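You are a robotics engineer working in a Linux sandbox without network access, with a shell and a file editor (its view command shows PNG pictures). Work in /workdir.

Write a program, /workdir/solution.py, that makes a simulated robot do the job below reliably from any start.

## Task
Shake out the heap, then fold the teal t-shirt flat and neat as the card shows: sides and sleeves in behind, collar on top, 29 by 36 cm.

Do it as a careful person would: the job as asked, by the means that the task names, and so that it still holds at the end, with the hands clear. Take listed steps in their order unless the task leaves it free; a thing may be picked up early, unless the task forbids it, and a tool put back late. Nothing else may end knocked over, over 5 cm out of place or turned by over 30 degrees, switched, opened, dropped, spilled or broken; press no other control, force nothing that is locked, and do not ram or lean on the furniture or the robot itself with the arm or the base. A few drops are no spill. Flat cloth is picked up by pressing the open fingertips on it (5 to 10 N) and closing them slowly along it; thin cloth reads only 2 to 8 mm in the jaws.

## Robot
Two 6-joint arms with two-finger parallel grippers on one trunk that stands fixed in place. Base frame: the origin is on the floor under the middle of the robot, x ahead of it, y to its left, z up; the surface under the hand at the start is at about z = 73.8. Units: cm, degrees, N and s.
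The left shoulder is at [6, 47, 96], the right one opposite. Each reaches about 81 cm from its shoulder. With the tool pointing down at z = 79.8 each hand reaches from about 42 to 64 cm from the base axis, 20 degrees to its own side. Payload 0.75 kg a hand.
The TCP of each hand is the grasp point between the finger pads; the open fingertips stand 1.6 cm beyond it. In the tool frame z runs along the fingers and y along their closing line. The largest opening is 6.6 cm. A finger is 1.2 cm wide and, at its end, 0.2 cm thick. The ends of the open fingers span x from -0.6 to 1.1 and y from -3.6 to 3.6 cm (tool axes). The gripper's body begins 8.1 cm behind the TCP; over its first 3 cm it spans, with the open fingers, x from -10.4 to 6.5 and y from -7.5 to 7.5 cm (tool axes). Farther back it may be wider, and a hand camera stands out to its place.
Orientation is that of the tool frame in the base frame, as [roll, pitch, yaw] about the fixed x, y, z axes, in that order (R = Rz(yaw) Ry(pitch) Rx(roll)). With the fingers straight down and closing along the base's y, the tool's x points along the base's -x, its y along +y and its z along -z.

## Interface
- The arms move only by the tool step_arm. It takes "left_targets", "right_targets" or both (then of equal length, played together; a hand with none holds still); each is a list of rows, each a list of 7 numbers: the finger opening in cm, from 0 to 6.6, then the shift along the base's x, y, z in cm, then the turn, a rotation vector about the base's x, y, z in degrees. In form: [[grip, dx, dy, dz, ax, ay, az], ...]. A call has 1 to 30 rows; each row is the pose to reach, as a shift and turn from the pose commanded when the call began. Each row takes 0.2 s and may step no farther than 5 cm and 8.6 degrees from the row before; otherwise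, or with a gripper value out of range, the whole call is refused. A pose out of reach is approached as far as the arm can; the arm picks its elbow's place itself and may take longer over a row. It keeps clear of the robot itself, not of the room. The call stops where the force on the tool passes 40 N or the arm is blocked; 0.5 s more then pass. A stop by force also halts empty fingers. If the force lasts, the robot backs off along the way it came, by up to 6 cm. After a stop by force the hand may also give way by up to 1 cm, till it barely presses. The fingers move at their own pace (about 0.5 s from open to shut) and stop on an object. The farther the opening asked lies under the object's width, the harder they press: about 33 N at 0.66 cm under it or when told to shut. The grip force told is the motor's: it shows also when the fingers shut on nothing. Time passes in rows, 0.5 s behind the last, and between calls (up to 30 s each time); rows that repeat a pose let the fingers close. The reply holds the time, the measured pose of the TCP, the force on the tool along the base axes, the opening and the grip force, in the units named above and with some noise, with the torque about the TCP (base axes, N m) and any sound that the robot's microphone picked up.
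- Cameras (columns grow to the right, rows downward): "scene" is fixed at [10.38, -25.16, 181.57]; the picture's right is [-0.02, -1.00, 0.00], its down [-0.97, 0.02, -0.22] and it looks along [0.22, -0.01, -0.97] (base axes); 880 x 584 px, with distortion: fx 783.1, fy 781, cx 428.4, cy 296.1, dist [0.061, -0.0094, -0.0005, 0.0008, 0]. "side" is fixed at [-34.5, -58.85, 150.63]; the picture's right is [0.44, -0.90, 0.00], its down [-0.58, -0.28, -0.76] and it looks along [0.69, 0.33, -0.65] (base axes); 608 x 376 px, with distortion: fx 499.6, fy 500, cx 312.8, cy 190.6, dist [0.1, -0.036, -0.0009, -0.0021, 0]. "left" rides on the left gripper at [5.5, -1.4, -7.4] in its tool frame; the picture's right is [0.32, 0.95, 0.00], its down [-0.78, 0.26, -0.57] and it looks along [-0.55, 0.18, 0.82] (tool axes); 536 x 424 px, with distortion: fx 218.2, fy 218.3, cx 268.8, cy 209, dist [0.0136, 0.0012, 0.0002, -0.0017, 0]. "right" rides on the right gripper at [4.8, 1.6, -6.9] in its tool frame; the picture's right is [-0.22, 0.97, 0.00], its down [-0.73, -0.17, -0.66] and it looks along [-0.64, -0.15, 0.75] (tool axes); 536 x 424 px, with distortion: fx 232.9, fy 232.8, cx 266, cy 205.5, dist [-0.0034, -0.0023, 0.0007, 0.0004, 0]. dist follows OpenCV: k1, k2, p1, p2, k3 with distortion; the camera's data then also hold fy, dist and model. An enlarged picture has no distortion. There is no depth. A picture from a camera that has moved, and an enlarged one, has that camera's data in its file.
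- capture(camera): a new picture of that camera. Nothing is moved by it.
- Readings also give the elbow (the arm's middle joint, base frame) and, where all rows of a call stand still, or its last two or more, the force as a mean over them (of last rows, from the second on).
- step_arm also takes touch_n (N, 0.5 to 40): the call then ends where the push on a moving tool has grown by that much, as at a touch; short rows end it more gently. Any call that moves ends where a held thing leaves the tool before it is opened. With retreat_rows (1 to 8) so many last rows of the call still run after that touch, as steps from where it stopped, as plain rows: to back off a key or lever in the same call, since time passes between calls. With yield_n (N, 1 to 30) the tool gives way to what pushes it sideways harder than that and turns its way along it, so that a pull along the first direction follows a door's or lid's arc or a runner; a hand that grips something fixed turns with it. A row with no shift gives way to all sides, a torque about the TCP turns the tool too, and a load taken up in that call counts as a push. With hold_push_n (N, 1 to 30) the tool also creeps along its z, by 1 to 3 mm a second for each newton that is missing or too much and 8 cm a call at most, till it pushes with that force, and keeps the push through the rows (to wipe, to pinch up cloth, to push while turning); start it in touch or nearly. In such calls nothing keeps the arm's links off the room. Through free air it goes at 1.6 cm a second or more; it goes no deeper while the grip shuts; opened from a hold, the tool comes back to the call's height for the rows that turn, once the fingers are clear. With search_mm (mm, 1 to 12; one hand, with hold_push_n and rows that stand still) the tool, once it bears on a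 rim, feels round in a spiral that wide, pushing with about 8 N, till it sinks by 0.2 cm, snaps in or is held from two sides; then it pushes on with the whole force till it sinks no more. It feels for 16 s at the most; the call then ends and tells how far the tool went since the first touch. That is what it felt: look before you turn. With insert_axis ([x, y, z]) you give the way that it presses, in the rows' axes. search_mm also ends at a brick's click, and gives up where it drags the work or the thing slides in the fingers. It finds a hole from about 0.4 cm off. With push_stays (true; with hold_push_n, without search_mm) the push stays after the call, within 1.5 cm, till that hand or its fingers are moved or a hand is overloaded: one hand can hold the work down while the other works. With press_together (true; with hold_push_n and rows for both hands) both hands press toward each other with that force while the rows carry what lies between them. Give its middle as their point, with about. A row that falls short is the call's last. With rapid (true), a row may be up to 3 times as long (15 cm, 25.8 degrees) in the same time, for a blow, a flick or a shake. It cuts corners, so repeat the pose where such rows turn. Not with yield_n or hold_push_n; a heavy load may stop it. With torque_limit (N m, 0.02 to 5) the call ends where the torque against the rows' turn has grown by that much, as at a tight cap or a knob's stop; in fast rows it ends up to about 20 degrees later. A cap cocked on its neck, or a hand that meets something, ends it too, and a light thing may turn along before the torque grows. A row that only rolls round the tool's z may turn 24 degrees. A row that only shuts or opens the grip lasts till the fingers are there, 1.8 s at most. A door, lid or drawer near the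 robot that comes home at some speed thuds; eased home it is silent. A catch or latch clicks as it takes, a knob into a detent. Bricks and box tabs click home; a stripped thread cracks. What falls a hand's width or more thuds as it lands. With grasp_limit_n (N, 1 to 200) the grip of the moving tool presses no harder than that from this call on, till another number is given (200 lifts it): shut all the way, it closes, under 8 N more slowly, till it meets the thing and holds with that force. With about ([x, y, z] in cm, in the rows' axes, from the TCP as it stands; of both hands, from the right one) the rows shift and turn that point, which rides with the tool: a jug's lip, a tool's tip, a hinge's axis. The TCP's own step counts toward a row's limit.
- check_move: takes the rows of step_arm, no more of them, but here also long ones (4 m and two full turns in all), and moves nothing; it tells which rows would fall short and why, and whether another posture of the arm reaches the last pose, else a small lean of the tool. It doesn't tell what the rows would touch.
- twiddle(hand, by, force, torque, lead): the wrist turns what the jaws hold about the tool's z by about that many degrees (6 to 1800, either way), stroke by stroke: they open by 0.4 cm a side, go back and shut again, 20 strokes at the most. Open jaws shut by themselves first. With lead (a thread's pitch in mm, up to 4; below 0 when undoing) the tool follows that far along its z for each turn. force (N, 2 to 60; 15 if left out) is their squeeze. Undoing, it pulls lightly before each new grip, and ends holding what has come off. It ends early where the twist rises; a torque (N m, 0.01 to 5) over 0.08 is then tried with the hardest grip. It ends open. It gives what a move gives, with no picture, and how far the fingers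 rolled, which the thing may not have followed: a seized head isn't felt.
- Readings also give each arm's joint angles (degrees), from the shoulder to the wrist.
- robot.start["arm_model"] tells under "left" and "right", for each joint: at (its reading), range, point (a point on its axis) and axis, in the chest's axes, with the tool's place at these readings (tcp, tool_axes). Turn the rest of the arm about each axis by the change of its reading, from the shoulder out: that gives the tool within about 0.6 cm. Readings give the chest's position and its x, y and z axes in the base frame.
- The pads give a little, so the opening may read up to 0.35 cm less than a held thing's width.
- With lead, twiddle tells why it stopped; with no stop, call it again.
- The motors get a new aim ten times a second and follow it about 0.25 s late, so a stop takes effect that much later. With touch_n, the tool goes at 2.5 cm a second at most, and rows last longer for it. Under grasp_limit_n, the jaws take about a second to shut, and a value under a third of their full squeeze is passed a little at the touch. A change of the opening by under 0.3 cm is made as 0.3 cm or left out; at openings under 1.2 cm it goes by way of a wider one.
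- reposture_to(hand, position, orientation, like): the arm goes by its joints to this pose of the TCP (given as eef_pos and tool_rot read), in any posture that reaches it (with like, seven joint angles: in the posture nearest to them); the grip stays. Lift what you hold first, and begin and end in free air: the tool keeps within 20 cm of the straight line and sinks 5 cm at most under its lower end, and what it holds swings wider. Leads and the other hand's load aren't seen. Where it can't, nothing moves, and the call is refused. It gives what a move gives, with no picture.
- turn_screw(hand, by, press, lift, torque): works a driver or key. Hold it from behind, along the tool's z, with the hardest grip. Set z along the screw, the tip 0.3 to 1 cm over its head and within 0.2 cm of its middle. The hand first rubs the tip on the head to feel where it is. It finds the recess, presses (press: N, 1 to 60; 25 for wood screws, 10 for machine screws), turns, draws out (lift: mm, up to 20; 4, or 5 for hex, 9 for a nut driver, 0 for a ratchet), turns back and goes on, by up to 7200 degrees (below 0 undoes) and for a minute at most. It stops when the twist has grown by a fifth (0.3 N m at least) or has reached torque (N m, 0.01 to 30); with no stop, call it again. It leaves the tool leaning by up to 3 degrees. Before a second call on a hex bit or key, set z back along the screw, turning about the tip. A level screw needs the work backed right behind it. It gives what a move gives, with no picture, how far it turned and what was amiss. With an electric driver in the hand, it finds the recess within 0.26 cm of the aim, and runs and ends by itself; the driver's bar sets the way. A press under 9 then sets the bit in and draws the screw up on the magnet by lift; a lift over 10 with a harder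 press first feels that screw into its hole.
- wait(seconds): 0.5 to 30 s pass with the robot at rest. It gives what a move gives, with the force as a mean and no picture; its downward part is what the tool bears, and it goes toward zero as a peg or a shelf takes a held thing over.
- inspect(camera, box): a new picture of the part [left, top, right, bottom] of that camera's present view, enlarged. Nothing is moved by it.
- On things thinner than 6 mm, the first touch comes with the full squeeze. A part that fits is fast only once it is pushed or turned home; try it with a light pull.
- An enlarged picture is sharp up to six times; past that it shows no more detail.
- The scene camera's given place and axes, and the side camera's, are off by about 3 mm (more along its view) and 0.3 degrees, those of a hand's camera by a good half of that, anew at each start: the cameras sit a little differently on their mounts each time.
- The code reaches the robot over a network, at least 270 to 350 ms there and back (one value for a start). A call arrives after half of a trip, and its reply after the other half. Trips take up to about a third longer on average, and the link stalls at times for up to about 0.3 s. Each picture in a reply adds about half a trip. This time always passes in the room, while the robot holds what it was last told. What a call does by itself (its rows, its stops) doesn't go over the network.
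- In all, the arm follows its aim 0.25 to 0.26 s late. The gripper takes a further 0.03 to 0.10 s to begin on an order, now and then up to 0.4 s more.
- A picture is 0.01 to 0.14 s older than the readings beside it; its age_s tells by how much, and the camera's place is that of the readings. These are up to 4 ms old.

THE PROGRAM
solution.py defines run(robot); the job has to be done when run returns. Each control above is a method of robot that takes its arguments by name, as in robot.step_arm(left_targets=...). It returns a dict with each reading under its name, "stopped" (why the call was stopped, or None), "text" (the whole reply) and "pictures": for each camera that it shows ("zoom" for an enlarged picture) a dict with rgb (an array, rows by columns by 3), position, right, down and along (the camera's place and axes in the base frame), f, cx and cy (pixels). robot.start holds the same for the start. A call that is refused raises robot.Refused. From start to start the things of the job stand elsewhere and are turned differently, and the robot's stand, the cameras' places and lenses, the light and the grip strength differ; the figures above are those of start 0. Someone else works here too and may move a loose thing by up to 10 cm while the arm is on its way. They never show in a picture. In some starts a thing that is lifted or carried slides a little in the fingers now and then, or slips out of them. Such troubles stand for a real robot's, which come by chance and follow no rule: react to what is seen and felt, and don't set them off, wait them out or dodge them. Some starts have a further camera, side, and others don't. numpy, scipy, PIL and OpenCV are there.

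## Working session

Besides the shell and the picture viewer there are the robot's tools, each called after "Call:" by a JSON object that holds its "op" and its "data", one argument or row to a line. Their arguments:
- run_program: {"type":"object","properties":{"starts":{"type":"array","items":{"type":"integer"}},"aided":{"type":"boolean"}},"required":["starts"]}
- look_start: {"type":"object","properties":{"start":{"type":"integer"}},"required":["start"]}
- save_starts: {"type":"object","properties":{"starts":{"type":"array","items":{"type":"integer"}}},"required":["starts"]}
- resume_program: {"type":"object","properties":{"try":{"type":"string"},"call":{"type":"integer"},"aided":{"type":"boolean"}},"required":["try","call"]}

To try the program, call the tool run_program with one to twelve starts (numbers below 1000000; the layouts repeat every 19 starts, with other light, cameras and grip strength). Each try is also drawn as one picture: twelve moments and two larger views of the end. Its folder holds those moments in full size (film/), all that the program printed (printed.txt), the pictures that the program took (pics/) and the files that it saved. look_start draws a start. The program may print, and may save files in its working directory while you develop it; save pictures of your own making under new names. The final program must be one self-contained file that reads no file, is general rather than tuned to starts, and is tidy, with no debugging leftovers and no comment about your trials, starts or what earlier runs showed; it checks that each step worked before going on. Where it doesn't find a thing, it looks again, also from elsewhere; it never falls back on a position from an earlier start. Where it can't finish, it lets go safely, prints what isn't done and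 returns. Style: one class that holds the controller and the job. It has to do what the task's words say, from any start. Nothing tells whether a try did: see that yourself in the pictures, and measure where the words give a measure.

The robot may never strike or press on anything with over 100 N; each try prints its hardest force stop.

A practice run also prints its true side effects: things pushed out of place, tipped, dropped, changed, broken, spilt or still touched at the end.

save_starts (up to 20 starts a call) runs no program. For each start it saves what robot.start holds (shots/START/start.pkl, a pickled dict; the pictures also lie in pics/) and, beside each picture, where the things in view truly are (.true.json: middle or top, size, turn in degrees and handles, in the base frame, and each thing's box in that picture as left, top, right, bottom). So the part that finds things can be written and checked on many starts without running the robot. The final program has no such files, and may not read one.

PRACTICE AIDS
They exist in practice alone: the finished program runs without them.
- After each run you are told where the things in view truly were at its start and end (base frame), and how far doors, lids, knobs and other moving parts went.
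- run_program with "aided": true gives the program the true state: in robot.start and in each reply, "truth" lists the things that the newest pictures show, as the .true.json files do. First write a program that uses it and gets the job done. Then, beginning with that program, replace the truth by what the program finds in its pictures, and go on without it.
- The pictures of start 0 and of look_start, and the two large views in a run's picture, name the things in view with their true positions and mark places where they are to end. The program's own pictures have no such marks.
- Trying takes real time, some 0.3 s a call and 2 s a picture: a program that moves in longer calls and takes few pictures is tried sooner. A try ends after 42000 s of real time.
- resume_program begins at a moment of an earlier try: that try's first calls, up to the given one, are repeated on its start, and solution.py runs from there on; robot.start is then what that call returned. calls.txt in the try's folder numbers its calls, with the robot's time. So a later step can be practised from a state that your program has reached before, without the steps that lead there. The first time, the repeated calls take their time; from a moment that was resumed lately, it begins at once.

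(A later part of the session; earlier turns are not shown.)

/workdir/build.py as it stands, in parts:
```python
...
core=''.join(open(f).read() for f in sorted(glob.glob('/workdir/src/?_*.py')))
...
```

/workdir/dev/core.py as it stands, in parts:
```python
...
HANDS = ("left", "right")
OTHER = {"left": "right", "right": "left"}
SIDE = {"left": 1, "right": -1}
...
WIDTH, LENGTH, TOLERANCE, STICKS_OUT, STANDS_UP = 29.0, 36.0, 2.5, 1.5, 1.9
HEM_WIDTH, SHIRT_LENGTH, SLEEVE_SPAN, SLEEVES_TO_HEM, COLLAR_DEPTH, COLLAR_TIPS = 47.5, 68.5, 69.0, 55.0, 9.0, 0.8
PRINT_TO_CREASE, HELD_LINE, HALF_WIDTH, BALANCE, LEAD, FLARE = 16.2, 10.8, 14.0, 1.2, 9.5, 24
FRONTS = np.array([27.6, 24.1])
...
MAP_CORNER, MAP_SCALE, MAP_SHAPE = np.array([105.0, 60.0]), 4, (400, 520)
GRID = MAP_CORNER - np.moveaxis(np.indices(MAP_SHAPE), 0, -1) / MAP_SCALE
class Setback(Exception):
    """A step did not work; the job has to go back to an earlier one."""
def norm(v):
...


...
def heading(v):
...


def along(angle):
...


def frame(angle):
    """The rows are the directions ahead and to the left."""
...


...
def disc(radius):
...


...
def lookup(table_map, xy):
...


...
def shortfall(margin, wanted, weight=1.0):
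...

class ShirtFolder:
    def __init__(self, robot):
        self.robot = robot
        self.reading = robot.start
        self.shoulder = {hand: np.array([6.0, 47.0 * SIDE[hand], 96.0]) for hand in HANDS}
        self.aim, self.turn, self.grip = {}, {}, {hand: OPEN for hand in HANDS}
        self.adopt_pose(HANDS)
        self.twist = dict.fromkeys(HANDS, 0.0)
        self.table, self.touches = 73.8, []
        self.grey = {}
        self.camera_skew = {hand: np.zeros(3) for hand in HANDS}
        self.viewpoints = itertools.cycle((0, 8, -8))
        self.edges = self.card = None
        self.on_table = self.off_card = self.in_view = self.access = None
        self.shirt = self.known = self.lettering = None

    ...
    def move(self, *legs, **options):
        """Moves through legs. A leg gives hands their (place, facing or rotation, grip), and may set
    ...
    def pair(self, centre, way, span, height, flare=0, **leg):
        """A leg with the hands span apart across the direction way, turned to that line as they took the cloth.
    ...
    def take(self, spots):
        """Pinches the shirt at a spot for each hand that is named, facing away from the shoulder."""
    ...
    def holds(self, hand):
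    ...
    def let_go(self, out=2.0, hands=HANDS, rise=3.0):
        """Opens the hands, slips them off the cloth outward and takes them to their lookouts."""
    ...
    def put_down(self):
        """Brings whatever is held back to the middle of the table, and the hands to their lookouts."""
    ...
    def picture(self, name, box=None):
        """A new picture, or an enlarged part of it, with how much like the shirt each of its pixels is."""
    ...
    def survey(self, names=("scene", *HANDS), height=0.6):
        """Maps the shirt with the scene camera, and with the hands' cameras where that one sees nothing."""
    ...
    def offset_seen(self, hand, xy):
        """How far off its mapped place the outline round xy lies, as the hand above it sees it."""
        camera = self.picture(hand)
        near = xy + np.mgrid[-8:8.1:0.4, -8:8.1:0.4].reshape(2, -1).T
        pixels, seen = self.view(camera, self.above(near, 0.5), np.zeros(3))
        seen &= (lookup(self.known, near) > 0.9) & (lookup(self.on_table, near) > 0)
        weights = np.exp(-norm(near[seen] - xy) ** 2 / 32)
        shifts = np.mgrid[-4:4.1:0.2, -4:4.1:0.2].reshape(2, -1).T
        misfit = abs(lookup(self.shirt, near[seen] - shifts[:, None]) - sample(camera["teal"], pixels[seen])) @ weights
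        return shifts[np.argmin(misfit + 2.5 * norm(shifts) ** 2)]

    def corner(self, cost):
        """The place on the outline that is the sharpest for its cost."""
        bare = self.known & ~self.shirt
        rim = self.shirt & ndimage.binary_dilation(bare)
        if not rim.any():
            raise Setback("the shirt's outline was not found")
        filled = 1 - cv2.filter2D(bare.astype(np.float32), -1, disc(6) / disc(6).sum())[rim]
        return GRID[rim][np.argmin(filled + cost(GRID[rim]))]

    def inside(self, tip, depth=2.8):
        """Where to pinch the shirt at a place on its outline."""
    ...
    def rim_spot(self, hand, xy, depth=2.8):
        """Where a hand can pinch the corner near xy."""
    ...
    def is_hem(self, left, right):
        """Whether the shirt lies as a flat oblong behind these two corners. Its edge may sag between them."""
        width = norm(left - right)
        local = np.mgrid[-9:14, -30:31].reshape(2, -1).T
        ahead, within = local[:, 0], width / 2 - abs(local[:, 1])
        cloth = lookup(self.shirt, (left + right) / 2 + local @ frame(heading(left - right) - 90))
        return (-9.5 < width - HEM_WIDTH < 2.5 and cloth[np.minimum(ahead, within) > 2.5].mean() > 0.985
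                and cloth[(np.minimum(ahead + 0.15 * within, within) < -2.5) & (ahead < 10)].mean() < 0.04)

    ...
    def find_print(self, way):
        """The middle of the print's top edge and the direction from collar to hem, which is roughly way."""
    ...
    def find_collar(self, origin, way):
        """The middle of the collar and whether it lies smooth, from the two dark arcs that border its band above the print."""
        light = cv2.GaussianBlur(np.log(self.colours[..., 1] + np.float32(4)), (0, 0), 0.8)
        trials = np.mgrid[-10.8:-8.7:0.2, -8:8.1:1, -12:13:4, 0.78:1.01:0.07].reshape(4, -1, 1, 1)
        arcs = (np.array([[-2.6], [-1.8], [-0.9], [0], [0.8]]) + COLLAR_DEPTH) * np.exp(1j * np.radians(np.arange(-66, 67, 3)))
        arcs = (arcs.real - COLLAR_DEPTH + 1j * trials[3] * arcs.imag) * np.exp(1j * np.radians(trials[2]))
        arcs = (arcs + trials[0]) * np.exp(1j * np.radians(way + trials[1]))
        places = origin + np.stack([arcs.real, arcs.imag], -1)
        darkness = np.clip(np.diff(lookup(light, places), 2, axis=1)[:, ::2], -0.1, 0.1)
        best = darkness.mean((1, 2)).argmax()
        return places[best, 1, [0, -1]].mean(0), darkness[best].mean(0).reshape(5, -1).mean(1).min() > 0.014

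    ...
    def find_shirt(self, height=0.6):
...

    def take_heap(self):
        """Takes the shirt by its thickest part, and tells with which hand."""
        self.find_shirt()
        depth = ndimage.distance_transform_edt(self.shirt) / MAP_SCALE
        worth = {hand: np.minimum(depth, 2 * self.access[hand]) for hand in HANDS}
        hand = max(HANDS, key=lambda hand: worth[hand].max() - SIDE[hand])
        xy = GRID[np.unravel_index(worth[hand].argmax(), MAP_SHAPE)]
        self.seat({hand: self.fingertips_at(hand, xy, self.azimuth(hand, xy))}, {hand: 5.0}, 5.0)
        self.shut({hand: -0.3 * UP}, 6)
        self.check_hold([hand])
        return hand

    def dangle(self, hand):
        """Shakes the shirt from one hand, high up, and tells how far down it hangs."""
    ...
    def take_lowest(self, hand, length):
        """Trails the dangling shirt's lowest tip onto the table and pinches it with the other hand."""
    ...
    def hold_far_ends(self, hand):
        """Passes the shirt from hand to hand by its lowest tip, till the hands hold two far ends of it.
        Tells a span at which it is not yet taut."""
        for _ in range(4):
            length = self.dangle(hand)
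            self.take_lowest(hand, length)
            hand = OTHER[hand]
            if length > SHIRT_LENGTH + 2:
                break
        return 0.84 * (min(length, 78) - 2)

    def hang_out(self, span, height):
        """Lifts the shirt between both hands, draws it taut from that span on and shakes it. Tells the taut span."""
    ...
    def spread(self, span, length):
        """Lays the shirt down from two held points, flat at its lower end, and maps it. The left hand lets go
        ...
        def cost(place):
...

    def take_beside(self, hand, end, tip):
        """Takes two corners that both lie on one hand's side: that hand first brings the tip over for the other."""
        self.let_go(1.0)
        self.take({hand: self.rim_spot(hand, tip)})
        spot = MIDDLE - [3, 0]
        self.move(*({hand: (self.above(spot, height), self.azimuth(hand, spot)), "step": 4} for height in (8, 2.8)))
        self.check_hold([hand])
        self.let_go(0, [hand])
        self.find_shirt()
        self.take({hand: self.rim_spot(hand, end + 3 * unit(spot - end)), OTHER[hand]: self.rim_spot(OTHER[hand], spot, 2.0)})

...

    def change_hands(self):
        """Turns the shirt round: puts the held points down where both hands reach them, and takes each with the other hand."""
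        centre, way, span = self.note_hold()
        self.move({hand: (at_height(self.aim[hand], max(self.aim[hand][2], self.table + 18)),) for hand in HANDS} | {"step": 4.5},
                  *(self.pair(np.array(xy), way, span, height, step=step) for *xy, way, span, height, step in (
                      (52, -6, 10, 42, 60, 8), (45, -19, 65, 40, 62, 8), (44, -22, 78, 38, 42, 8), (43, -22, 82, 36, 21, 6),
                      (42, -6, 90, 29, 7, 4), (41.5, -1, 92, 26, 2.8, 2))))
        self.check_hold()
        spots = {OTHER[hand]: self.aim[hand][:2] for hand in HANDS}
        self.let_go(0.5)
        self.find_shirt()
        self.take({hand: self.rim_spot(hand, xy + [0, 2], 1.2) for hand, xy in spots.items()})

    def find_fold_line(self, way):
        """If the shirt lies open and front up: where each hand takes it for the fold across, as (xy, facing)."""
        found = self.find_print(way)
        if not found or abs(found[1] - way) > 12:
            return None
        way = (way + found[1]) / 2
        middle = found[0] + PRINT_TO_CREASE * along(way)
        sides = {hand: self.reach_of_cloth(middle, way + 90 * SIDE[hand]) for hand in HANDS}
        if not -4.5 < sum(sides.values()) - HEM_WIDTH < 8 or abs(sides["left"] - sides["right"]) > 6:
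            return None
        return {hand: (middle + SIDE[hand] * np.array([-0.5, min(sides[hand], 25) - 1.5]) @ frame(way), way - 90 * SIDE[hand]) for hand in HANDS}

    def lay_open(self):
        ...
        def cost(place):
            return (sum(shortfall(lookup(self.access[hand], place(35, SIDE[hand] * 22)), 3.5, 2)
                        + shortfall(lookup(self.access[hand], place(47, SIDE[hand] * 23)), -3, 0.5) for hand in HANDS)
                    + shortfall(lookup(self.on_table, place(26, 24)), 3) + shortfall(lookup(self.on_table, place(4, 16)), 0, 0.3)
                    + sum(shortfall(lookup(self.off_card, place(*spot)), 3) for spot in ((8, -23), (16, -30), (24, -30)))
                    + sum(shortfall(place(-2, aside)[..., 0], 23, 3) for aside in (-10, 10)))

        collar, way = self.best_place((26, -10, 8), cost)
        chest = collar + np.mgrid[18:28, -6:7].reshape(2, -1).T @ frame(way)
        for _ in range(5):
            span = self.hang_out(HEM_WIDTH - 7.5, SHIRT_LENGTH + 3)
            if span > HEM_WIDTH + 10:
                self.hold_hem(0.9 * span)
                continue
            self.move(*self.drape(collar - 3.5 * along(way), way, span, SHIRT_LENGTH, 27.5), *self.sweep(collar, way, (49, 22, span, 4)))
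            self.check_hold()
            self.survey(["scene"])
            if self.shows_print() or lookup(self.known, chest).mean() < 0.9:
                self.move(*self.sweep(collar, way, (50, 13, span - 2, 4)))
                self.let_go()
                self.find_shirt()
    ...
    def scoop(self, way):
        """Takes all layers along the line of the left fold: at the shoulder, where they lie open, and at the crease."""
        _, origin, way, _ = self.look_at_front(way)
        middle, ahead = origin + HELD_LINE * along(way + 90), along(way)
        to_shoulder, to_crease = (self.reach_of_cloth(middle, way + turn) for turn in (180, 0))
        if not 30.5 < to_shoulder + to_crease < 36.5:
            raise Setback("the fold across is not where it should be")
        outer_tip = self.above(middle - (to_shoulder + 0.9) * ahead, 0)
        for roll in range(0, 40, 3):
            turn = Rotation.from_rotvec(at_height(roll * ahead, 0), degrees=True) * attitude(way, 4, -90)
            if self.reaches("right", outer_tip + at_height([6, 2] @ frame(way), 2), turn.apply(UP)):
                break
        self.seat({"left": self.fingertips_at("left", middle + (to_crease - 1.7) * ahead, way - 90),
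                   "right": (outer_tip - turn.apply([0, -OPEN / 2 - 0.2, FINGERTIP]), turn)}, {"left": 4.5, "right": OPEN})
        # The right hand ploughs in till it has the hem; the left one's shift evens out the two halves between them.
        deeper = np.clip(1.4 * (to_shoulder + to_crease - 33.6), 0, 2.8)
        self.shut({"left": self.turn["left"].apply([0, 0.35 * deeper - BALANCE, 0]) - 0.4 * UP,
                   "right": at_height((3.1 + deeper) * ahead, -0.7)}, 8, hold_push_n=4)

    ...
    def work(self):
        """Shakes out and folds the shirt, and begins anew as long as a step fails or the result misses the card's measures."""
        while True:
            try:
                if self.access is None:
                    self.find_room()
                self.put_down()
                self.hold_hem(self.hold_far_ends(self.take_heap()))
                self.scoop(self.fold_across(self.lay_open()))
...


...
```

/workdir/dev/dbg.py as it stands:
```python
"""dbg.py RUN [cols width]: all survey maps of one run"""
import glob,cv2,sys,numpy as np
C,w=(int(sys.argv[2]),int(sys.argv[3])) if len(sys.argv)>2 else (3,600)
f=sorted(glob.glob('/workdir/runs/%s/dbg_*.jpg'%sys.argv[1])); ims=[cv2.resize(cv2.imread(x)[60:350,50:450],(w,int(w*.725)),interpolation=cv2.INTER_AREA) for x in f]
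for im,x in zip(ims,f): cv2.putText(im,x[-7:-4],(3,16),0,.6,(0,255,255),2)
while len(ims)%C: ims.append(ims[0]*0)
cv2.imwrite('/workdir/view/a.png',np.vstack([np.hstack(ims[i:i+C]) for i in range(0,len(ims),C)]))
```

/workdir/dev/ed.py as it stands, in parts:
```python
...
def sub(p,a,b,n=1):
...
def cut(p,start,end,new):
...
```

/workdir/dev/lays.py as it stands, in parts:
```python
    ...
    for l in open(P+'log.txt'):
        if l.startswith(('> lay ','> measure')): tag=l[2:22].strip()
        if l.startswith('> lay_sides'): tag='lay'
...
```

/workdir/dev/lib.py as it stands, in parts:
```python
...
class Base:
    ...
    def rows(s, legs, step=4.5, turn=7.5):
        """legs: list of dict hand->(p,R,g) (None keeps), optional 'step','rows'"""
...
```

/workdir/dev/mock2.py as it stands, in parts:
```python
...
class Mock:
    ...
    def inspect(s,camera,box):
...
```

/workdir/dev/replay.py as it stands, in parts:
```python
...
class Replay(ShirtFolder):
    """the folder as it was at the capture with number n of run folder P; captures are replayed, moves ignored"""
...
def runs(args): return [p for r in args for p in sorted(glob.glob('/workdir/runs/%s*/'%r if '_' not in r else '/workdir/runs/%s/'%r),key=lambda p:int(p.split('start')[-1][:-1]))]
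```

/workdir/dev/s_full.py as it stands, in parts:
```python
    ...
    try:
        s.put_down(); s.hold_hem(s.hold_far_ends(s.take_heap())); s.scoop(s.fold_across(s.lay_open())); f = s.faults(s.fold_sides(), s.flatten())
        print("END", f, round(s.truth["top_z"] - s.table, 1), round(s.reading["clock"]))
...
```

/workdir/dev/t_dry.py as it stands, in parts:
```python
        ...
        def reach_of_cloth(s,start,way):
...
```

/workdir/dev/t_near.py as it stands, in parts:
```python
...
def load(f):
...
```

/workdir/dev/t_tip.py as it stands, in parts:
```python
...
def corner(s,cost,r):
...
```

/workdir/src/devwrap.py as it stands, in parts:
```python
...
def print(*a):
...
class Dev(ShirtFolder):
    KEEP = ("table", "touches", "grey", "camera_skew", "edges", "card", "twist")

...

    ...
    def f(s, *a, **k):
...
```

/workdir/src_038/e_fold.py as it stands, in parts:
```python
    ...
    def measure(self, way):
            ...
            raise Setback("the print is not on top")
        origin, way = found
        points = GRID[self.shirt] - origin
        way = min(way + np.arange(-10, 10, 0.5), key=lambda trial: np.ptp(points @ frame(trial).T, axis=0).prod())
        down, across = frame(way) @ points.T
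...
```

```bash
cd /workdir/dev; cat > t_tip2.py <<'E'
from replay import *
import collections
s=Replay('/workdir/runs/056_start41/',10)
D=pickle.load(open('spreads2.pkl','rb'))
V=[(sg,pull,lo) for sg in(3,4,5,6.5) for pull in(0,.005,.01) for lo in(9,6)]
C={v:collections.Counter() for v in V}; bad={v:[] for v in V}; HE={sg:[] for sg in(3,4,5,6.5)}
for d in D:
    s.shirt,s.known,way,ends=d['shirt'],d['known'],d['way'],{h:np.array(e) for h,e in d['ends'].items()}
    top=min(e@along(way) for e in ends.values())
    bare = s.known & ~s.shirt; rim = s.shirt & ndimage.binary_dilation(bare); p=GRID[rim]
    F={sg:1-cv2.GaussianBlur(bare.astype(np.float32),(0,0),sg*4)[rim] for sg in HE}
    T=np.array(d['truth']['own_corners']+[d['truth']['neck']])[:,:2]; H=T[:2]
    if d['hem']=='True' and d['name']!='056_46:53' or d['name']=='061_73:90':
        for sg in HE:
            l,r=(p[np.argmin(F[sg]+.025*p@along(way+a)+shortfall(-p@along(way),9-top,.02))] for a in(-40,40)); HE[sg].append(min(max(norm(H-[l,r])),max(norm(H-[r,l]))))
        continue
    for v in V:
        tip=p[np.argmin(F[v[0]]+v[1]*p@along(way)+shortfall(-p@along(way),v[2]-top,.02))]; dd=norm(T-tip); k=(dd-[0,0,3,3,0]).argmin(); c='HHSSN'[k] if dd[k]<10 else '-'; C[v][c]+=1
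        if c=='N': bad[v].append(d['name'][4:])
for v in V: print(v,dict(sorted(C[v].items())),bad[v])
for sg in HE: print(sg,np.mean(HE[sg]).round(2),np.max(HE[sg]).round(1))
E
python3 t_tip2.py
```

```text
(3, 0, 9) {'-': 9, 'H': 30, 'N': 5, 'S': 42} ['44:47', '53:50', '54:122', '54:191', '67:198']
(3, 0, 6) {'-': 9, 'H': 28, 'N': 4, 'S': 45} ['53:50', '54:122', '54:191', '74:63']
(3, 0.005, 9) {'-': 8, 'H': 27, 'N': 5, 'S': 46} ['44:47', '54:122', '54:191', '66:95', '67:198']
(3, 0.005, 6) {'-': 8, 'H': 26, 'N': 3, 'S': 49} ['44:47', '54:122', '54:191']
(3, 0.01, 9) {'-': 9, 'H': 27, 'N': 6, 'S': 44} ['41:201', '44:47', '54:122', '54:191', '66:95', '67:198']
(3, 0.01, 6) {'-': 7, 'H': 26, 'N': 5, 'S': 48} ['41:201', '44:47', '54:122', '54:191', '67:198']
(4, 0, 9) {'-': 11, 'H': 28, 'N': 4, 'S': 43} ['44:47', '54:122', '54:191', '58:221']
(4, 0, 6) {'-': 11, 'H': 27, 'N': 3, 'S': 45} ['54:122', '54:191', '58:221']
(4, 0.005, 9) {'-': 8, 'H': 27, 'N': 4, 'S': 47} ['44:47', '54:122', '54:191', '67:198']
(4, 0.005, 6) {'-': 8, 'H': 26, 'N': 4, 'S': 48} ['44:47', '54:122', '54:191', '67:198']
(4, 0.01, 9) {'-': 8, 'H': 26, 'N': 5, 'S': 47} ['44:47', '54:122', '54:191', '66:95', '67:198']
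(4, 0.01, 6) {'-': 8, 'H': 25, 'N': 4, 'S': 49} ['44:47', '54:122', '54:191', '67:198']
(5, 0, 9) {'-': 10, 'H': 28, 'N': 2, 'S': 46} ['44:47', '54:191']
(5, 0, 6) {'-': 9, 'H': 27, 'N': 2, 'S': 48} ['54:122', '54:191']
(5, 0.005, 9) {'-': 10, 'H': 27, 'N': 2, 'S': 47} ['44:47', '54:191']
(5, 0.005, 6) {'-': 10, 'H': 26, 'N': 3, 'S': 47} ['44:47', '54:122', '54:191']
(5, 0.01, 9) {'-': 9, 'H': 26, 'N': 4, 'S': 47} ['44:47', '54:191', '66:95', '67:198']
(5, 0.01, 6) {'-': 9, 'H': 25, 'N': 4, 'S': 48} ['44:47', '54:122', '54:191', '67:198']
(6.5, 0, 9) {'-': 10, 'H': 28, 'N': 3, 'S': 45} ['44:47', '50:48', '54:191']
(6.5, 0, 6) {'-': 9, 'H': 27, 'N': 3, 'S': 47} ['50:48', '54:122', '54:191']
(6.5, 0.005, 9) {'-': 11, 'H': 26, 'N': 5, 'S': 44} ['44:47', '50:48', '54:191', '66:95', '67:198']
(6.5, 0.005, 6) {'-': 11, 'H': 25, 'N': 5, 'S': 45} ['44:47', '50:48', '54:122', '54:191', '67:198']
(6.5, 0.01, 9) {'-': 11, 'H': 25, 'N': 5, 'S': 45} ['44:47', '50:48', '54:191', '66:95', '67:198']
(6.5, 0.01, 6) {'-': 10, 'H': 24, 'N': 5, 'S': 47} ['44:47', '50:48', '54:122', '54:191', '67:198']
3 1.15 3.3
4 1.25 7.4
5 1.24 7.4
6.5 1.41 10.3
```

```bash
cd /workdir; cat dev/ed.py; cat build.py; python3 - <<'E'
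import sys; sys.path.insert(0,'dev')
from ed import *
sub(C,'''    def corner(self, cost):
        """The place on the outline that is the sharpest for its cost."""''','''    def corner(self, cost, scale=3):
        """The place on the outline that is the sharpest, at that scale, for its cost."""''')
sub(C,"cv2.filter2D(bare.astype(np.float32), -1, disc(6) / disc(6).sum())[rim]","cv2.GaussianBlur(bare.astype(np.float32), (0, 0), scale * MAP_SCALE)[rim]")
sub(C,'''        cloth = lookup(self.shirt, (left + right) / 2 + local @ frame(heading(left - right) - 90))
        return (-9.5 < width - HEM_WIDTH < 2.5 and cloth[np.minimum(ahead, within) > 2.5].mean() > 0.985
                and cloth[(np.minimum(ahead + 0.15 * within, within) < -2.5) & (ahead < 10)].mean() < 0.04)''','''        places = (left + right) / 2 + local @ frame(heading(left - right) - 90)
        inner, outer = places[np.minimum(ahead, within) > 2.5], places[(np.minimum(ahead + 0.15 * within, within) < -2.5) & (ahead < 10)]
        return (-9.5 < width - HEM_WIDTH < 2.5 and lookup(self.shirt, outer).mean() < 0.04
                and lookup(self.shirt, inner).mean() > max(lookup(self.known, inner).mean() - 0.015, 0.85))''')
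sub(D,'''        way = (way + found[1]) / 2
        middle''','''        way = found[1]
        middle''')
sub(D,'''    def take_heap(self):
        """Takes the shirt by its thickest part, and tells with which hand."""
        self.find_shirt()
        depth = ndimage.distance_transform_edt(self.shirt) / MAP_SCALE
''','''    def take_heap(self, opening=5.0, within=True):
        """Takes the shirt from above by its thickest part, or by the thickest within a mask, and tells with which hand."""
        self.find_shirt()
        depth = ndimage.distance_transform_edt(self.shirt) / MAP_SCALE * within
''')
sub(D,"{hand: 5.0}, 5.0)","{hand: opening}, 5.0)")
E
grep -E "^< spread|^#(99|100|101) " runs/061_start70/log.txt | cut -c1-200
```

```text
A,B,C,D,F,Z,W=('/workdir/src/'+n for n in ('a_head.py','b_motion.py','c_vision.py','d_unfold.py','e_fold.py','z_tail.py','devwrap.py'))
def sub(p,a,b,n=1):
    s=open(p).read(); assert a in s,(p,a); open(p,'w').write(s.replace(a,b) if n==0 else s.replace(a,b,n))
def cut(p,start,end,new):
    s=open(p).read(); a=s.index(start); b=s.index(end,a+1) if end else len(s); open(p,'w').write(s[:a]+new+s[b:])
"""build.py final | build.py dev [SCRIPT [RUN CALL]]"""
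import sys, glob, re, os
core=''.join(open(f).read() for f in sorted(glob.glob('/workdir/src/?_*.py')))
open('/workdir/dev/core.py','w').write(core)
if sys.argv[1]=='dev':
    script=sys.argv[2] if len(sys.argv)>2 else 's.work()'
    if os.path.exists(script): script=open(script).read()
    st=None
    if len(sys.argv)>3:
        L=[eval(l[6:]) for l in open('/workdir/runs/%s/log.txt'%sys.argv[3]) if l.startswith('STATE')]
        n=int(sys.argv[4]); st=([l for l in L if l['n']<=n] or L[:1])[-1]; st['n']=n
    core+=open('/workdir/src/devwrap.py').read()+'\n\nRESUME = %r\nSCRIPT = %r\n'%(st,script)
if sys.argv[1]!='core': open('/workdir/solution.py','w').write(core)
< spread [-4.0, 71.89, {'left': [68.5, 26.0], 'right': [68.25, -38.75]}]
#99 scene 6/3307
< spread [-4.0, 70.51, {'left': [68.25, 25.25], 'right': [68.25, -38.75]}]
#100 step_arm 55/3361 t=222.5 | l [48.7 44.0 117.6] e[0.7 0.0 -1.2] F[-0.6 -0.3 -0.7] w6.57 g0 | r [49.2 -52.6 118.1] e[1.2 -0.6 -0.7] F[0.6 -0.5 0.0] w6.57 g0
#101 step_arm 2/3364 t=226.0 | l [51.1 4.1 80.6] e[-0.1 -0.2 0.1] F[0.6 -1.4 1.4] w3.99 g0
```

```bash
cd /workdir; cat > dev/s_e.py <<'E'
ends={'left': np.array([68.25, 25.25]), 'right': np.array([68.25, -38.75])}
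s.let_go(1.0)
hand=s.take_heap(2.5, norm(GRID-ends['right'])<22)
print("took",hand,s.reading[hand+"_gripper_width"])
for _ in range(3):
    L=s.dangle(hand); t=s.truth; p=np.array(s.reading[hand+"_eef_pos"])
    print("dangle",L,{n:round(p[2]-q[2]) for n,q in zip("HhSsN",t["own_corners"]+[t["neck"]])})
    if L>76: break
    s.take_lowest(hand,L); hand=OTHER[hand]
E
python3 build.py dev dev/s_e.py 061_start70 99
```

```text
(no output)
```

Call:
{"op": "resume_program", "data": {
  "try": "061_start70",
  "call": 99,
  "aided": true
}}

```text
start 70: the program ran to its end; ended at 247 s after 12 calls; force stops 0; side effects: none; picture: runs/062_start70/film.png
truly, at the start (base frame, cm): teal t-shirt middle [34.3, -8.2, 79.8], its own corners (two of the hem, then the upper outer ends) [[31.8, 0.6, 74.6], [32.1, -2.5, 74.6], [24.8, -4.8, 77.0], [26.1, -5.1, 74.6]], the middle of its top edge [35.5, -11.1, 83.2], 10% lying open; folding card middle [34.6, -60.5, 84.3], turned -148.0 degrees
truly, at the end (base frame, cm): teal t-shirt middle [70.2, -7.5, 76.2], its own corners (two of the hem, then the upper outer ends) [[57.6, 11.1, 74.6], [70.8, 21.7, 75.0], [78.9, -10.9, 77.7], [70.6, -30.0, 74.6]], the middle of its top edge [68.8, -32.5, 74.6], 36% lying open
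EXC Setback('the right hand has no cloth in it') ['take_heap', 'check_hold']
```

```bash
cd /workdir; grep -v STATE runs/062_start70/log.txt | cut -c1-170 | head -24; python3 dev/dbg.py 062_start70 1 600; cp view/a.png view/b.png; python3 dev/cv.py 1 604 062_70:$(ls runs/062_start70/cap_*right.pkl | tail -1 | sed 's/.*cap_//; s/_.*//'); python3 -c "
import cv2,numpy as np
a,b=cv2.imread('view/b.png'),cv2.imread('view/a.png'); cv2.imwrite('view/a.png',np.hstack([a[:434],b[:434]]))"
```

```text
#100 step_arm 45/46 t=222.7 | l [49.2 45.2 117.6] e[1.2 1.2 -1.2] F[0.5 -0.4 -1.2] w6.57 g0 | r [49.1 -53.1 117.7] e[1.1 -1.1 -1.1] F[1.5 -0.6 0.8] w6.57 g0
> take_heap 2.5 .
#101 scene 1/47
#102 left 1/48
#103 right 1/49
   TRUTH [[57.6, 11.1, 74.6], [70.8, 21.7, 75.0], [78.9, -11.0, 77.7], [70.2, -30.6, 74.6]] neck [68.9, -33.4, 74.6] open 0.36 top 79.8
#104 step_arm 2/52 t=227.6 | r [69.1 -24.3 84.1] e[-0.0 -0.5 -0.0] F[-0.2 -0.2 1.3] w2.47 g0
#105 right 1/52
< offset_seen [0.0, 0.0]
#106 step_arm 1/54 t=229.7 | r [69.1 -24.3 81.0] e[-0.0 -0.5 -0.1] F[0.5 0.6 1.0] w2.47 g0
#107 step_arm 17/71 t=232.2 | r [70.1 -23.9 79.0] e[1.0 -0.1 -2.0] F[-5.1 -1.2 1.8] w2.47 g0
#108 step_arm 29/100 t=234.7 | r [70.2 -23.5 77.6] e[1.1 0.3 -1.5] F[-4.7 -2.0 0.7] w2.47 g0
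#109 step_arm 35/135 t=237.2 | r [69.9 -23.6 77.1] e[0.8 0.2 -0.5] F[-5.0 -1.7 3.4] w2.47 g0
#110 step_arm 127/261 t=245.7 | r [70.0 -23.4 77.0] e[0.1 0.2 -0.1] F[-0.6 -0.9 2.8] w0.00 g25
#111 step_arm 23/284 t=247.1 | r [69.4 -23.5 79.4] e[-0.6 -0.1 -2.6] F[2.4 0.7 -1.3] w0.00 g24
   Traceback (most recent call last):
  File "solution.py", line 1301, in run
    exec(SCRIPT, {**globals(), "s": s})
    ~~~~^^^^^^^^^^^^^^^^^^^^^^^^^^^^^^^
  File "<string>", line 3, in <module>
  File "solution.py", line 1284, in f
    out = getattr(ShirtFolder, name)(s, *a, **k)
  File "solution.py", line 779, in take_heap
    self.check_hold([hand])
```

View /workdir/view/a.png

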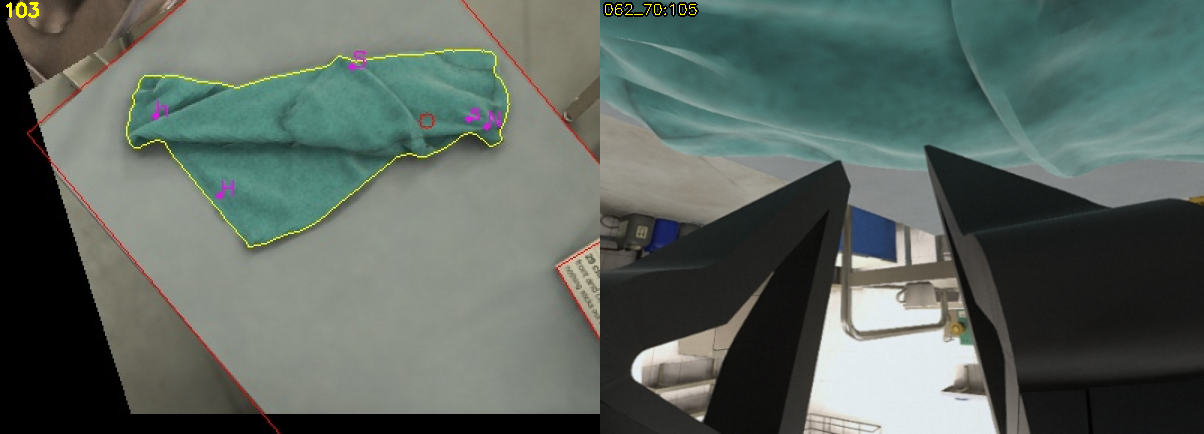

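```bash
cd /workdir; cat > dev/s_e.py <<'E'
s.spread(65, 39)
s.hang_out(65, 61)
s.picture("side") if "side" in s.robot.start["pictures"] else None
s.move(*[s.pair(np.array([54.,-4]),0,40,61+r,step=11) for r in (4,-8,4,-8,2)])
s.spread(65, 39)
E
python3 build.py dev dev/s_e.py 061_start70 99
```

```text
(no output)
```

Call:
{"op": "resume_program", "data": {
  "try": "061_start70",
  "call": 99,
  "aided": true
}}

```text
start 70: the program ran to its end; ended at 259 s after 17 calls; force stops 0; side effects: crew shirt is still touched; picture: runs/063_start70/film.png
truly, at the start (base frame, cm): teal t-shirt middle [34.3, -8.2, 79.8], its own corners (two of the hem, then the upper outer ends) [[31.8, 0.6, 74.6], [32.1, -2.5, 74.6], [24.8, -4.8, 77.0], [26.1, -5.1, 74.6]], the middle of its top edge [35.5, -11.1, 83.2], 10% lying open; folding card middle [34.6, -60.5, 84.3], turned -148.0 degrees
truly, at the end (base frame, cm): teal t-shirt middle [61.9, -8.4, 75.7], its own corners (two of the hem, then the upper outer ends) [[40.5, 12.9, 75.1], [54.6, 27.1, 74.8], [70.4, -12.8, 74.6], [50.5, -32.1, 74.8]], the middle of its top edge [67.5, -36.7, 76.3], 55% lying open; folding card middle [34.6, -60.5, 84.3], turned -148.0 degrees
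```

```bash
cd /workdir; rm view/a.png; python3 dev/dbg.py 063_start70 2 500
```

```text
(no output)
```

View /workdir/view/a.png

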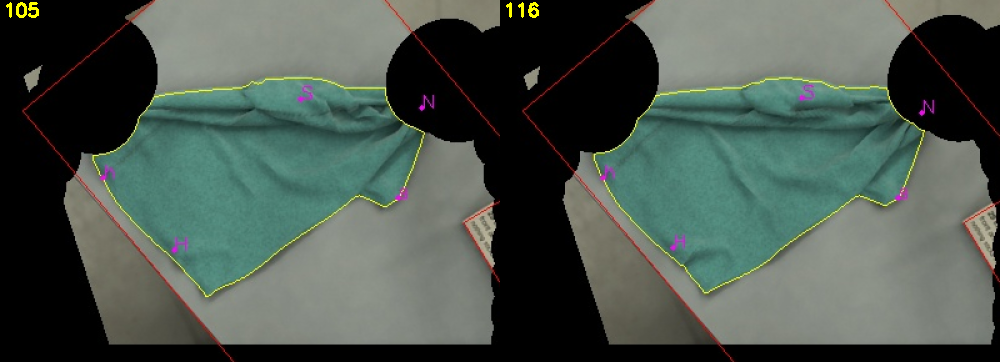

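```bash
cd /workdir; python3 - <<'E'
import sys; sys.path.insert(0,'dev')
from ed import *
sub(D,'''    def take_heap(self, opening=5.0, within=True):
        """Takes the shirt from above by its thickest part, or by the thickest within a mask, and tells with which hand."""
        self.find_shirt()
        depth = ndimage.distance_transform_edt(self.shirt) / MAP_SCALE * within
''','''    def take_heap(self):
        """Takes the shirt by its thickest part, and tells with which hand."""
        self.find_shirt()
        depth = ndimage.distance_transform_edt(self.shirt) / MAP_SCALE
''')
sub(D,"{hand: opening}, 5.0)","{hand: 5.0}, 5.0)")
cut(D,"    def take_beside(","    def change_hands(",'''    def free_tip(self, way, ends, beside=None):
        """The sharpest tip that lies clear of the held points; beside names a hand that it has to be near."""
        def cost(places):
            ahead = places @ along(way) - min(end @ along(way) for end in ends.values())
            return 0.003 * ahead + shortfall(-ahead, 9, 0.02) + (shortfall(-norm(places - ends[beside]), -35, 0.02) if beside else 0)

        return self.corner(cost, 5)

    def free_sleeve(self, hand, span, ends):
        """For a hand that holds the collar: trails the shirt down to its last bit, which drags a sleeve out from under it."""
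        if not self.holds("left"):
            self.take({"left": self.rim_spot("left", ends["left"], 1.5)})
        way, _, ends = self.spread(0.92 * span, COLLAR_HANG)
        return self.free_tip(way, ends, hand)

    def hold_hem(self, span, length=SLEEVES_TO_HEM):
        """Spreads the held shirt and moves one hand to a free tip, again and again, till it hangs from both sleeves.
        Then takes both corners of the hem."""
        kept = None
        for _ in range(8):
            way, span, ends = self.spread(span, length)
            low = min(end @ along(way) for end in ends.values()) - 9
            left, right = (self.corner(lambda places: 0.025 * places @ along(way + aside) + shortfall(-places @ along(way), -low, 0.02))
                           for aside in (-40, 40))
            if self.is_hem(left, right) and (left + right) / 2 @ along(way) < low:
                self.let_go(1.0)
                return self.take({"left": self.inside(left), "right": self.inside(right)})
            tip = self.free_tip(way, ends)
            hand, other = sorted(HANDS, key=lambda hand: norm(ends[hand] - tip))
            tangled = tip @ along(way) > low + 4.5
            # While one hand keeps the collar, the hem's two corners would take turns for ever as the tip beside the other.
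            if other == kept and -2 < span - SHIRT_LENGTH < 11:
                hand, tip, tangled = other, self.free_sleeve(other, span, ends), True
            spots, length = {hand: self.rim_spot(hand, tip)}, SLEEVES_TO_HEM
            if not tangled and not self.holds(other):
                spots[other] = self.rim_spot(other, ends[other], 1.5)
            self.let_go(1.0, HANDS if tangled else [hand])
            self.take(spots)
            span, kept = (self.hold_far_ends(hand), None) if tangled else (0.8 * SLEEVE_SPAN, other)
        raise Setback("the hem's corners did not come free")

''')
sub(A,"HEM_WIDTH, SHIRT_LENGTH, SLEEVE_SPAN, SLEEVES_TO_HEM, COLLAR_DEPTH, COLLAR_TIPS = 47.5, 68.5, 69.0, 55.0, 9.0, 0.8",
"HEM_WIDTH, SHIRT_LENGTH, SLEEVE_SPAN, SLEEVES_TO_HEM, COLLAR_HANG = 47.5, 68.5, 69.0, 55.0, 39.0\nCOLLAR_DEPTH, COLLAR_TIPS, PRINT_TO_SHOULDER, PRINT_TO_HEM = 9.0, 0.8, 17.8, 47.1")
sub(F,"        deeper = np.clip(1.4 * (to_shoulder + to_crease - 33.6), 0, 2.8)\n",
"        deeper = np.clip(to_shoulder - min(PRINT_TO_HEM - 2 * to_crease, PRINT_TO_SHOULDER) - 1.7, 0, 4.5)\n")
sub(F,"ploughs in till it has the hem;","ploughs in till it has both shoulder and hem;")
E
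python3 build.py core; cd dev; cat > t_col.py <<'E'
from replay import *
import core,inspect,textwrap
src=textwrap.dedent(inspect.getsource(ShirtFolder.find_collar)).replace(".mean(1).min() > 0.014",".mean(1)")
exec(src,core.__dict__); ims=[]
for P in runs(sys.argv[1:]):
    L=open(P+'log.txt').read().split('\n')
    for i,l in enumerate(L):
        if l[:1]=='#' and l.split()[1]=='scene' and '!!' not in l: ns=int(l.split()[0][1:])
        if l.startswith('< fold_sides'): w=float(l.split()[2])
        if l.startswith('> measure'):
            s=Replay(P,ns); s.survey(['scene'],1.3); f=s.find_print(w)
            if not f: continue
            c,d=core.find_collar(s,*f); g=f[0]+np.moveaxis(np.mgrid[-22:-3:.125,-16:16:.125],0,-1)@frame(f[1])
            im=np.dstack([lookup(s.colours[...,k],g) for k in(2,1,0)]).astype(np.uint8).copy()
            cv2.putText(im,P.split('start')[-1][:-1]+': '+' '.join('%.0f'%x for x in d*1000),(2,146),0,.5,(0,255,255),1); ims.append((d.min()/np.median(d),im))
ims=[i for _,i in sorted(ims,key=lambda x:x[0])]
while len(ims)%7: ims.append(ims[0]*0)
cv2.imwrite('/workdir/view/a.png',np.vstack([np.hstack(ims[i:i+7]) for i in range(0,len(ims),7)]))
E
rm ../view/a.png; python3 t_col.py 057 061; python3 - <<'E'
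import sys; sys.path.insert(0,'/workdir/dev')
from replay import *
for n in(105,116):
    s=Replay('/workdir/runs/063_start70/',n); s.survey(['scene']); e={'left': np.array([68.25, 25.25]), 'right': np.array([68.25, -38.75])}
    t=s.free_tip(-4,e,'right'); print(t,s.rim_spot('right',t),s.free_tip(-4,e))
E
```

```text
[ 48.75 -29.75] [ 51.50551883 -29.2528924 ] [30.75  6.5 ]
[ 49.   -29.75] [ 51.75119669 -29.22950333] [31.5   6.75]/workdir/dev/t_col.py:15: RuntimeWarning: invalid value encountered in scalar divide
  cv2.putText(im,P.split('start')[-1][:-1]+': '+' '.join('%.0f'%x for x in d*1000),(2,146),0,.5,(0,255,255),1); ims.append((d.min()/np.median(d),im))
```

View /workdir/view/a.png

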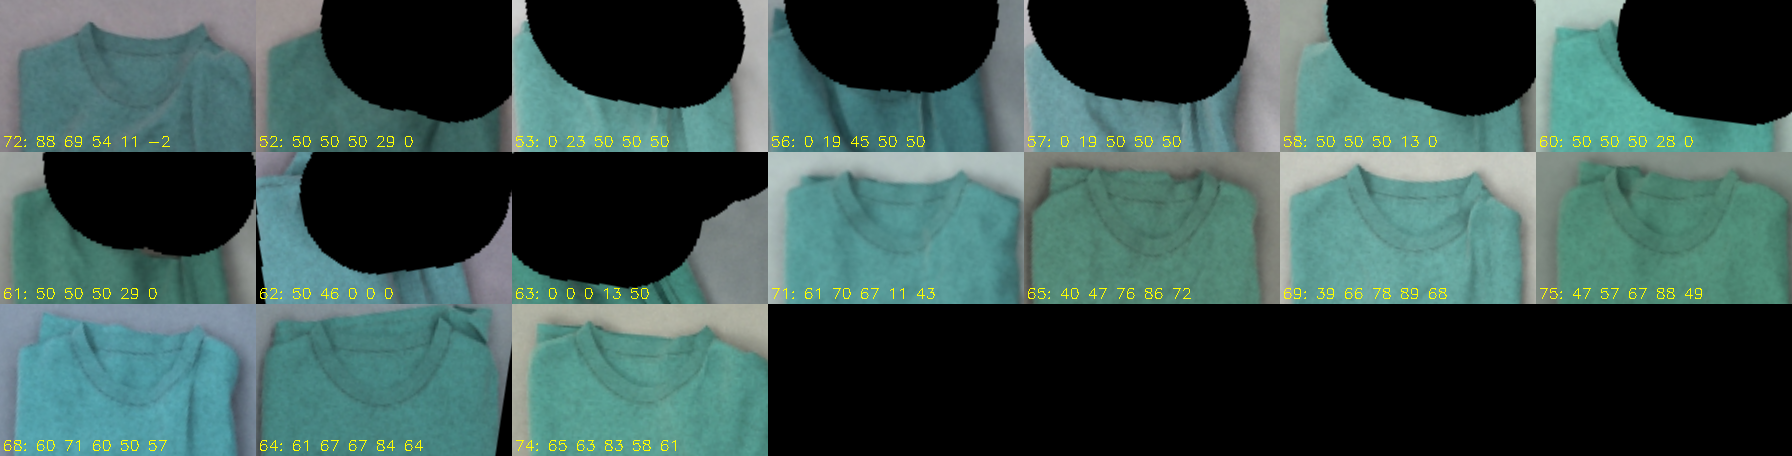

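```bash
cd /workdir/dev; python3 - <<'E'
from replay import *
R=np.load('crease.npy'); rows=[]
for P in runs(['056','057','061']):
    L=open(P+'log.txt').read().split('\n'); O={'left':[],'right':[]}; cam=None; st=''
    for i,l in enumerate(L):
        if l[:1]=='#' and l.split()[1] in HANDS: cam=l.split()[1]
        if l.startswith('> ') and l.split()[1] in('take_heap','take_lowest','hold_hem','change_hands','fold_across','scoop','spread'): st=l.split()[1]
        if l.startswith('< offset_seen'): O[cam].append((st,eval(l[14:])))
        if l.startswith('> fold_across'): w0=eval(l[14:])['left'][1]+90
        if l.startswith('> scoop'):
            sc=[eval(x[14:]) for x in L[i:i+25] if x.startswith('< offset_seen')][:2] or [[0,0]]*2
            for k,h in enumerate(HANDS):
                f=lambda hs,sts:np.mean([o@along(w0) for g in hs for s,o in O[g] if s in sts] or [0])
                early=('take_lowest','hold_hem','change_hands','spread')
                rows.append([int(P.split('start')[-1][:-1]),f([h],early),f(HANDS,early),f([h],('spread',)),f(HANDS,('spread',)),O[h][-1][1]@along(w0),sc[k]@along(w0+8),np.mean(sc,0)@along(w0+8)])
X=np.array(rows); print(len(X),len(R),(X[:,0]==R[:,1]).all() if len(X)==len(R) else (X[::2,0],R[::2,1]))
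ok=R[:,1]!=63; y=(R[:,3]-R[:,5])[ok]; X=np.c_[X,R[:,6],R[:,9],R[:,2],R[:,4]-R[:,5]][ok]
nm='x own both own_sp both_sp now scoop scoop2 dw r17 sd heldoff'.split(); print(dict(zip(nm,zip(X.mean(0).round(2),X.std(0).round(2)))))
for cols in ([8],[8,1],[8,2],[8,3],[8,4],[8,5],[8,6],[8,7],[8,2,5],[8,2,9],[8,4,9],[8,7,9],[8,2,9,11],[8,1,9,11],[8,4,9,11],[8,7,9,11]):
    A=np.c_[np.ones(len(X)),X[:,cols]]; c=np.linalg.lstsq(A,y,rcond=None)[0]; e=y-A@c; print([nm[k] for k in cols],c.round(2),e.std().round(2),e.reshape(-1,2).mean(1).std().round(2))
E
```

```text
56 56 True
{'x': (np.float64(57.11), np.float64(9.97)), 'own': (np.float64(-0.06), np.float64(0.61)), 'both': (np.float64(-0.05), np.float64(0.57)), 'own_sp': (np.float64(-0.04), np.float64(0.58)), 'both_sp': (np.float64(-0.03), np.float64(0.53)), 'now': (np.float64(-0.09), np.float64(0.34)), 'scoop': (np.float64(0.11), np.float64(0.68)), 'scoop2': (np.float64(0.11), np.float64(0.61)), 'dw': (np.float64(0.0), np.float64(1.59)), 'r17': (np.float64(13.07), np.float64(2.08)), 'sd': (np.float64(0.0), np.float64(1.0)), 'heldoff': (np.float64(0.09), np.float64(0.51))}
['dw'] [-0.8   0.48] 1.2 1.05
['dw', 'own'] [-0.84  0.5  -0.7 ] 1.13 0.93
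['dw', 'both'] [-0.84  0.48 -0.9 ] 1.09 0.92
['dw', 'own_sp'] [-0.83  0.49 -0.78] 1.12 0.91
['dw', 'both_sp'] [-0.83  0.48 -1.04] 1.07 0.9
['dw', 'now'] [-0.8   0.48 -0.03] 1.2 1.05
['dw', 'scoop'] [-0.75  0.5  -0.44] 1.17 1.02
['dw', 'scoop2'] [-0.75  0.48 -0.45] 1.17 1.02
['dw', 'both', 'now'] [-0.83  0.48 -0.91  0.16] 1.09 0.91
['dw', 'both', 'r17'] [-3.04  0.39 -0.77  0.17] 1.05 0.87
['dw', 'both_sp', 'r17'] [-3.18  0.38 -0.93  0.18] 1.02 0.83
['dw', 'scoop2', 'r17'] [-3.44  0.37 -0.34  0.21] 1.11 0.94
['dw', 'both', 'r17', 'heldoff'] [-4.13  0.29 -0.91  0.25  0.91] 0.96 0.74
['dw', 'own', 'r17', 'heldoff'] [-4.34  0.3  -0.76  0.26  0.93] 0.99 0.74
['dw', 'both_sp', 'r17', 'heldoff'] [-4.27  0.28 -1.03  0.26  0.85] 0.94 0.71
['dw', 'scoop2', 'r17', 'heldoff'] [-4.56  0.26 -0.63  0.29  1.01] 1.02 0.8
```

```bash
cd /workdir; python3 - <<'E'
import sys; sys.path.insert(0,'dev')
from ed import *
sub(C,"darkness[best].mean(0).reshape(5, -1).mean(1).min() > 0.014","np.sort(darkness[best].mean(0).reshape(5, -1).mean(1))[:2].mean() > 0.016")
sub(A,"        self.table, self.touches = 73.8, []\n","        self.table, self.touches, self.offsets = 73.8, [], []\n")
sub(A,"= 16.2, 10.8","= 16.3, 10.8")
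sub(C,'''        return shifts[np.argmin(misfit + 2.5 * norm(shifts) ** 2)]
''','''        self.offsets.append(shifts[np.argmin(misfit + 2.5 * norm(shifts) ** 2)])
        return self.offsets[-1]
''')
sub(D,'''        way = found[1]
        middle = found[0] + PRINT_TO_CREASE * along(way)
''','''        origin, way = found
        middle = origin + (PRINT_TO_CREASE + np.mean(self.offsets, 0) @ along(way)) * along(way)
''')
sub(D,'''        return {hand: (middle + SIDE[hand] * np.array([-0.5, min(sides[hand], 25) - 1.5]) @ frame(way), way - 90 * SIDE[hand]) for hand in HANDS}
''','''        spots = {}
        for hand, side in SIDE.items():
            # A shoulder that lies far from the print shows that this side was dragged less than the middle.
            lag = 0.22 * np.clip(self.reach_of_cloth(origin + 17 * side * along(way + 90), way + 180) - 13, -4, 4)
            spots[hand] = middle + [-0.5 * side - lag, side * (min(sides[hand], 25) - 1.5)] @ frame(way), way - 90 * side
        return spots
''')
sub(D,'''        """Takes the shirt by its thickest part, and tells with which hand."""
        self.find_shirt()
''','''        """Takes the shirt by its thickest part, and tells with which hand. If it has slipped from one hand, the other keeps it."""
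        if not any(self.grip.values()) and self.holds("left") != self.holds("right"):
            return max(HANDS, key=self.holds)
        self.put_down()
        self.find_shirt()
''')
sub(Z,'''                self.put_down()
                self.hold_hem''','''                self.hold_hem''')
sub(W,'"touches", ','"touches", "offsets", ')
sub(D,"        for _ in range(5):\n            span = self.hang_out(HEM_WIDTH","        for _ in range(4):\n            span = self.hang_out(HEM_WIDTH")
E
sed -i 's/s.put_down(); s.hold_hem/s.hold_hem/' dev/s_full.py
python3 build.py dev dev/s_full.py; cat dev/t_dry.py | head -50; cd dev; timeout 900 python3 t_dry.py 2>&1 | tail -15
```

```text
import sys,glob,os,time,runpy; sys.path.insert(0,'/workdir/dev')
import mock2, numpy as np
os.makedirs('/tmp/mock',exist_ok=True); os.chdir('/tmp/mock'); os.system('rm -f *')
G=runpy.run_path('/workdir/solution.py'); globals().update({k:v for k,v in G.items() if k[0]!='_' and k!='print'})
ROOMS={63:((44,-2.8),(36,-30,63)),1:((47,-2),(53.6,-35,35)),13:((40,-.5),(44.3,-44.4,35)),15:((37,0),(32.3,-45,45)),5:((49,.5),(43.6,-36.9,44)),9:((46,-1),(31.8,-36.9,68.6)),35:((43,1.5),(56.8,-40,26)),0:((39,2),(47,-46,40))}
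for k,(edge,card) in ROOMS.items():
    class T(Dev):
        def best_place(s,*a):
            s.bp=super().best_place(*a); out.append((s.bp[0].tolist(),float(s.bp[1]))); return s.bp
        def survey(s,*a,**k): s.shirt=s.known=s.lettering=np.ones(MAP_SHAPE,bool)
        def rim_spot(s,hand,xy,d=0): return xy-[0,2]
        def offset_seen(s,hand,xy): return np.zeros(2)
        def find_print(s,way):
            s.k+=1
            return (s.bp[0]+(19 if s.k<2 else -16.5)*along(s.bp[1]),s.bp[1])
        def reach_of_cloth(s,start,way):
            d=abs(wrap(way-s.bp[1])); return 16.5 if d<10 else 17 if d>170 else 24
    out=[]; s=T(mock2.Mock('0')); s.k=0; p0=[18,0]+edge[1]*along(edge[0]-90); s.edges,s.card=[np.append(p0+d,edge[0]-a) for d,a in ((0,0),(67*along(edge[0]),90),(68*along(edge[0]-90),180))],np.array(card); s.map_table(); s.in_view=GRID[...,0]+.2*GRID[...,1]<(56 if k<10 else 99); s.find_collar=lambda o,w:(o-15*along(w),True); s.excess_ahead=lambda:np.array([2,2.])*(-1)**k; s.move(*s.withdraw())
    s.look_closely('right',np.array([40,10.])); s.move(*s.withdraw()); s.look_closely('left',np.array([31,-12.])); s.move(*s.withdraw())
    s.find_tip=lambda h: s.aim[OTHER[h]][:2]-[27,0]; s.inside=lambda t:t; s.picture=lambda n:dict(s.robot.pics['scene'],teal=np.ones((999,999)),**{k:np.array(s.robot.pics['scene'][k]) for k in ('position','right','down','along')})
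    s.pinch({'right':(np.array([36,-12.]),45.)})
    for h,L in (('right',45),('left',75),('right',75)): s.dangle(h); out.append((s.aim[h]-[0,0,s.table]).round().tolist()); s.take_lowest(h,L)
    s.put_down()
    s.take({'left':np.array([70,33.]),'right':np.array([40,-20.])})
    way,_,ends=s.spread(62,55); out.append([e.tolist() for e in ends.values()])
    s.take_beside('left',ends['left'],np.array([55,17.])); s.spread(60,55); s.take_beside('right',ends['right'],np.array([55,-25.])); s.spread(60,55)
    s.let_go(1.,['left']); s.take({'left':np.array([40,5.])})
    s.change_hands(); s.spread(58,55); s.let_go(1.,['right']); s.take({'right':np.array([50,-20.])}); s.spread(55,55); s.let_go(1.)
    s.take({h:s.bp[0]+[2,21.5*SIDE[h]]@frame(s.bp[1]) for h in HANDS})
    s.tension=lambda: 10*(norm(s.aim['left']-s.aim['right'])>46)
    s.scoop(s.fold_across(s.lay_open())); s.k+=1; s.fold_sides(); s.pat(s.bp[0]+np.array([[24,15],[24,0],[24,-15],[0,15],[0,-15.]]),np.ones(5)*2)
    print(k,out,round(s.reading['clock']))
Traceback (most recent call last):
  File "/workdir/dev/t_dry.py", line 26, in <module>
    s.take_beside('left',ends['left'],np.array([55,17.])); s.spread(60,55); s.take_beside('right',ends['right'],np.array([55,-25.])); s.spread(60,55)
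    ^^^^^^^^^^^^^
AttributeError: 'T' object has no attribute 'take_beside'
```

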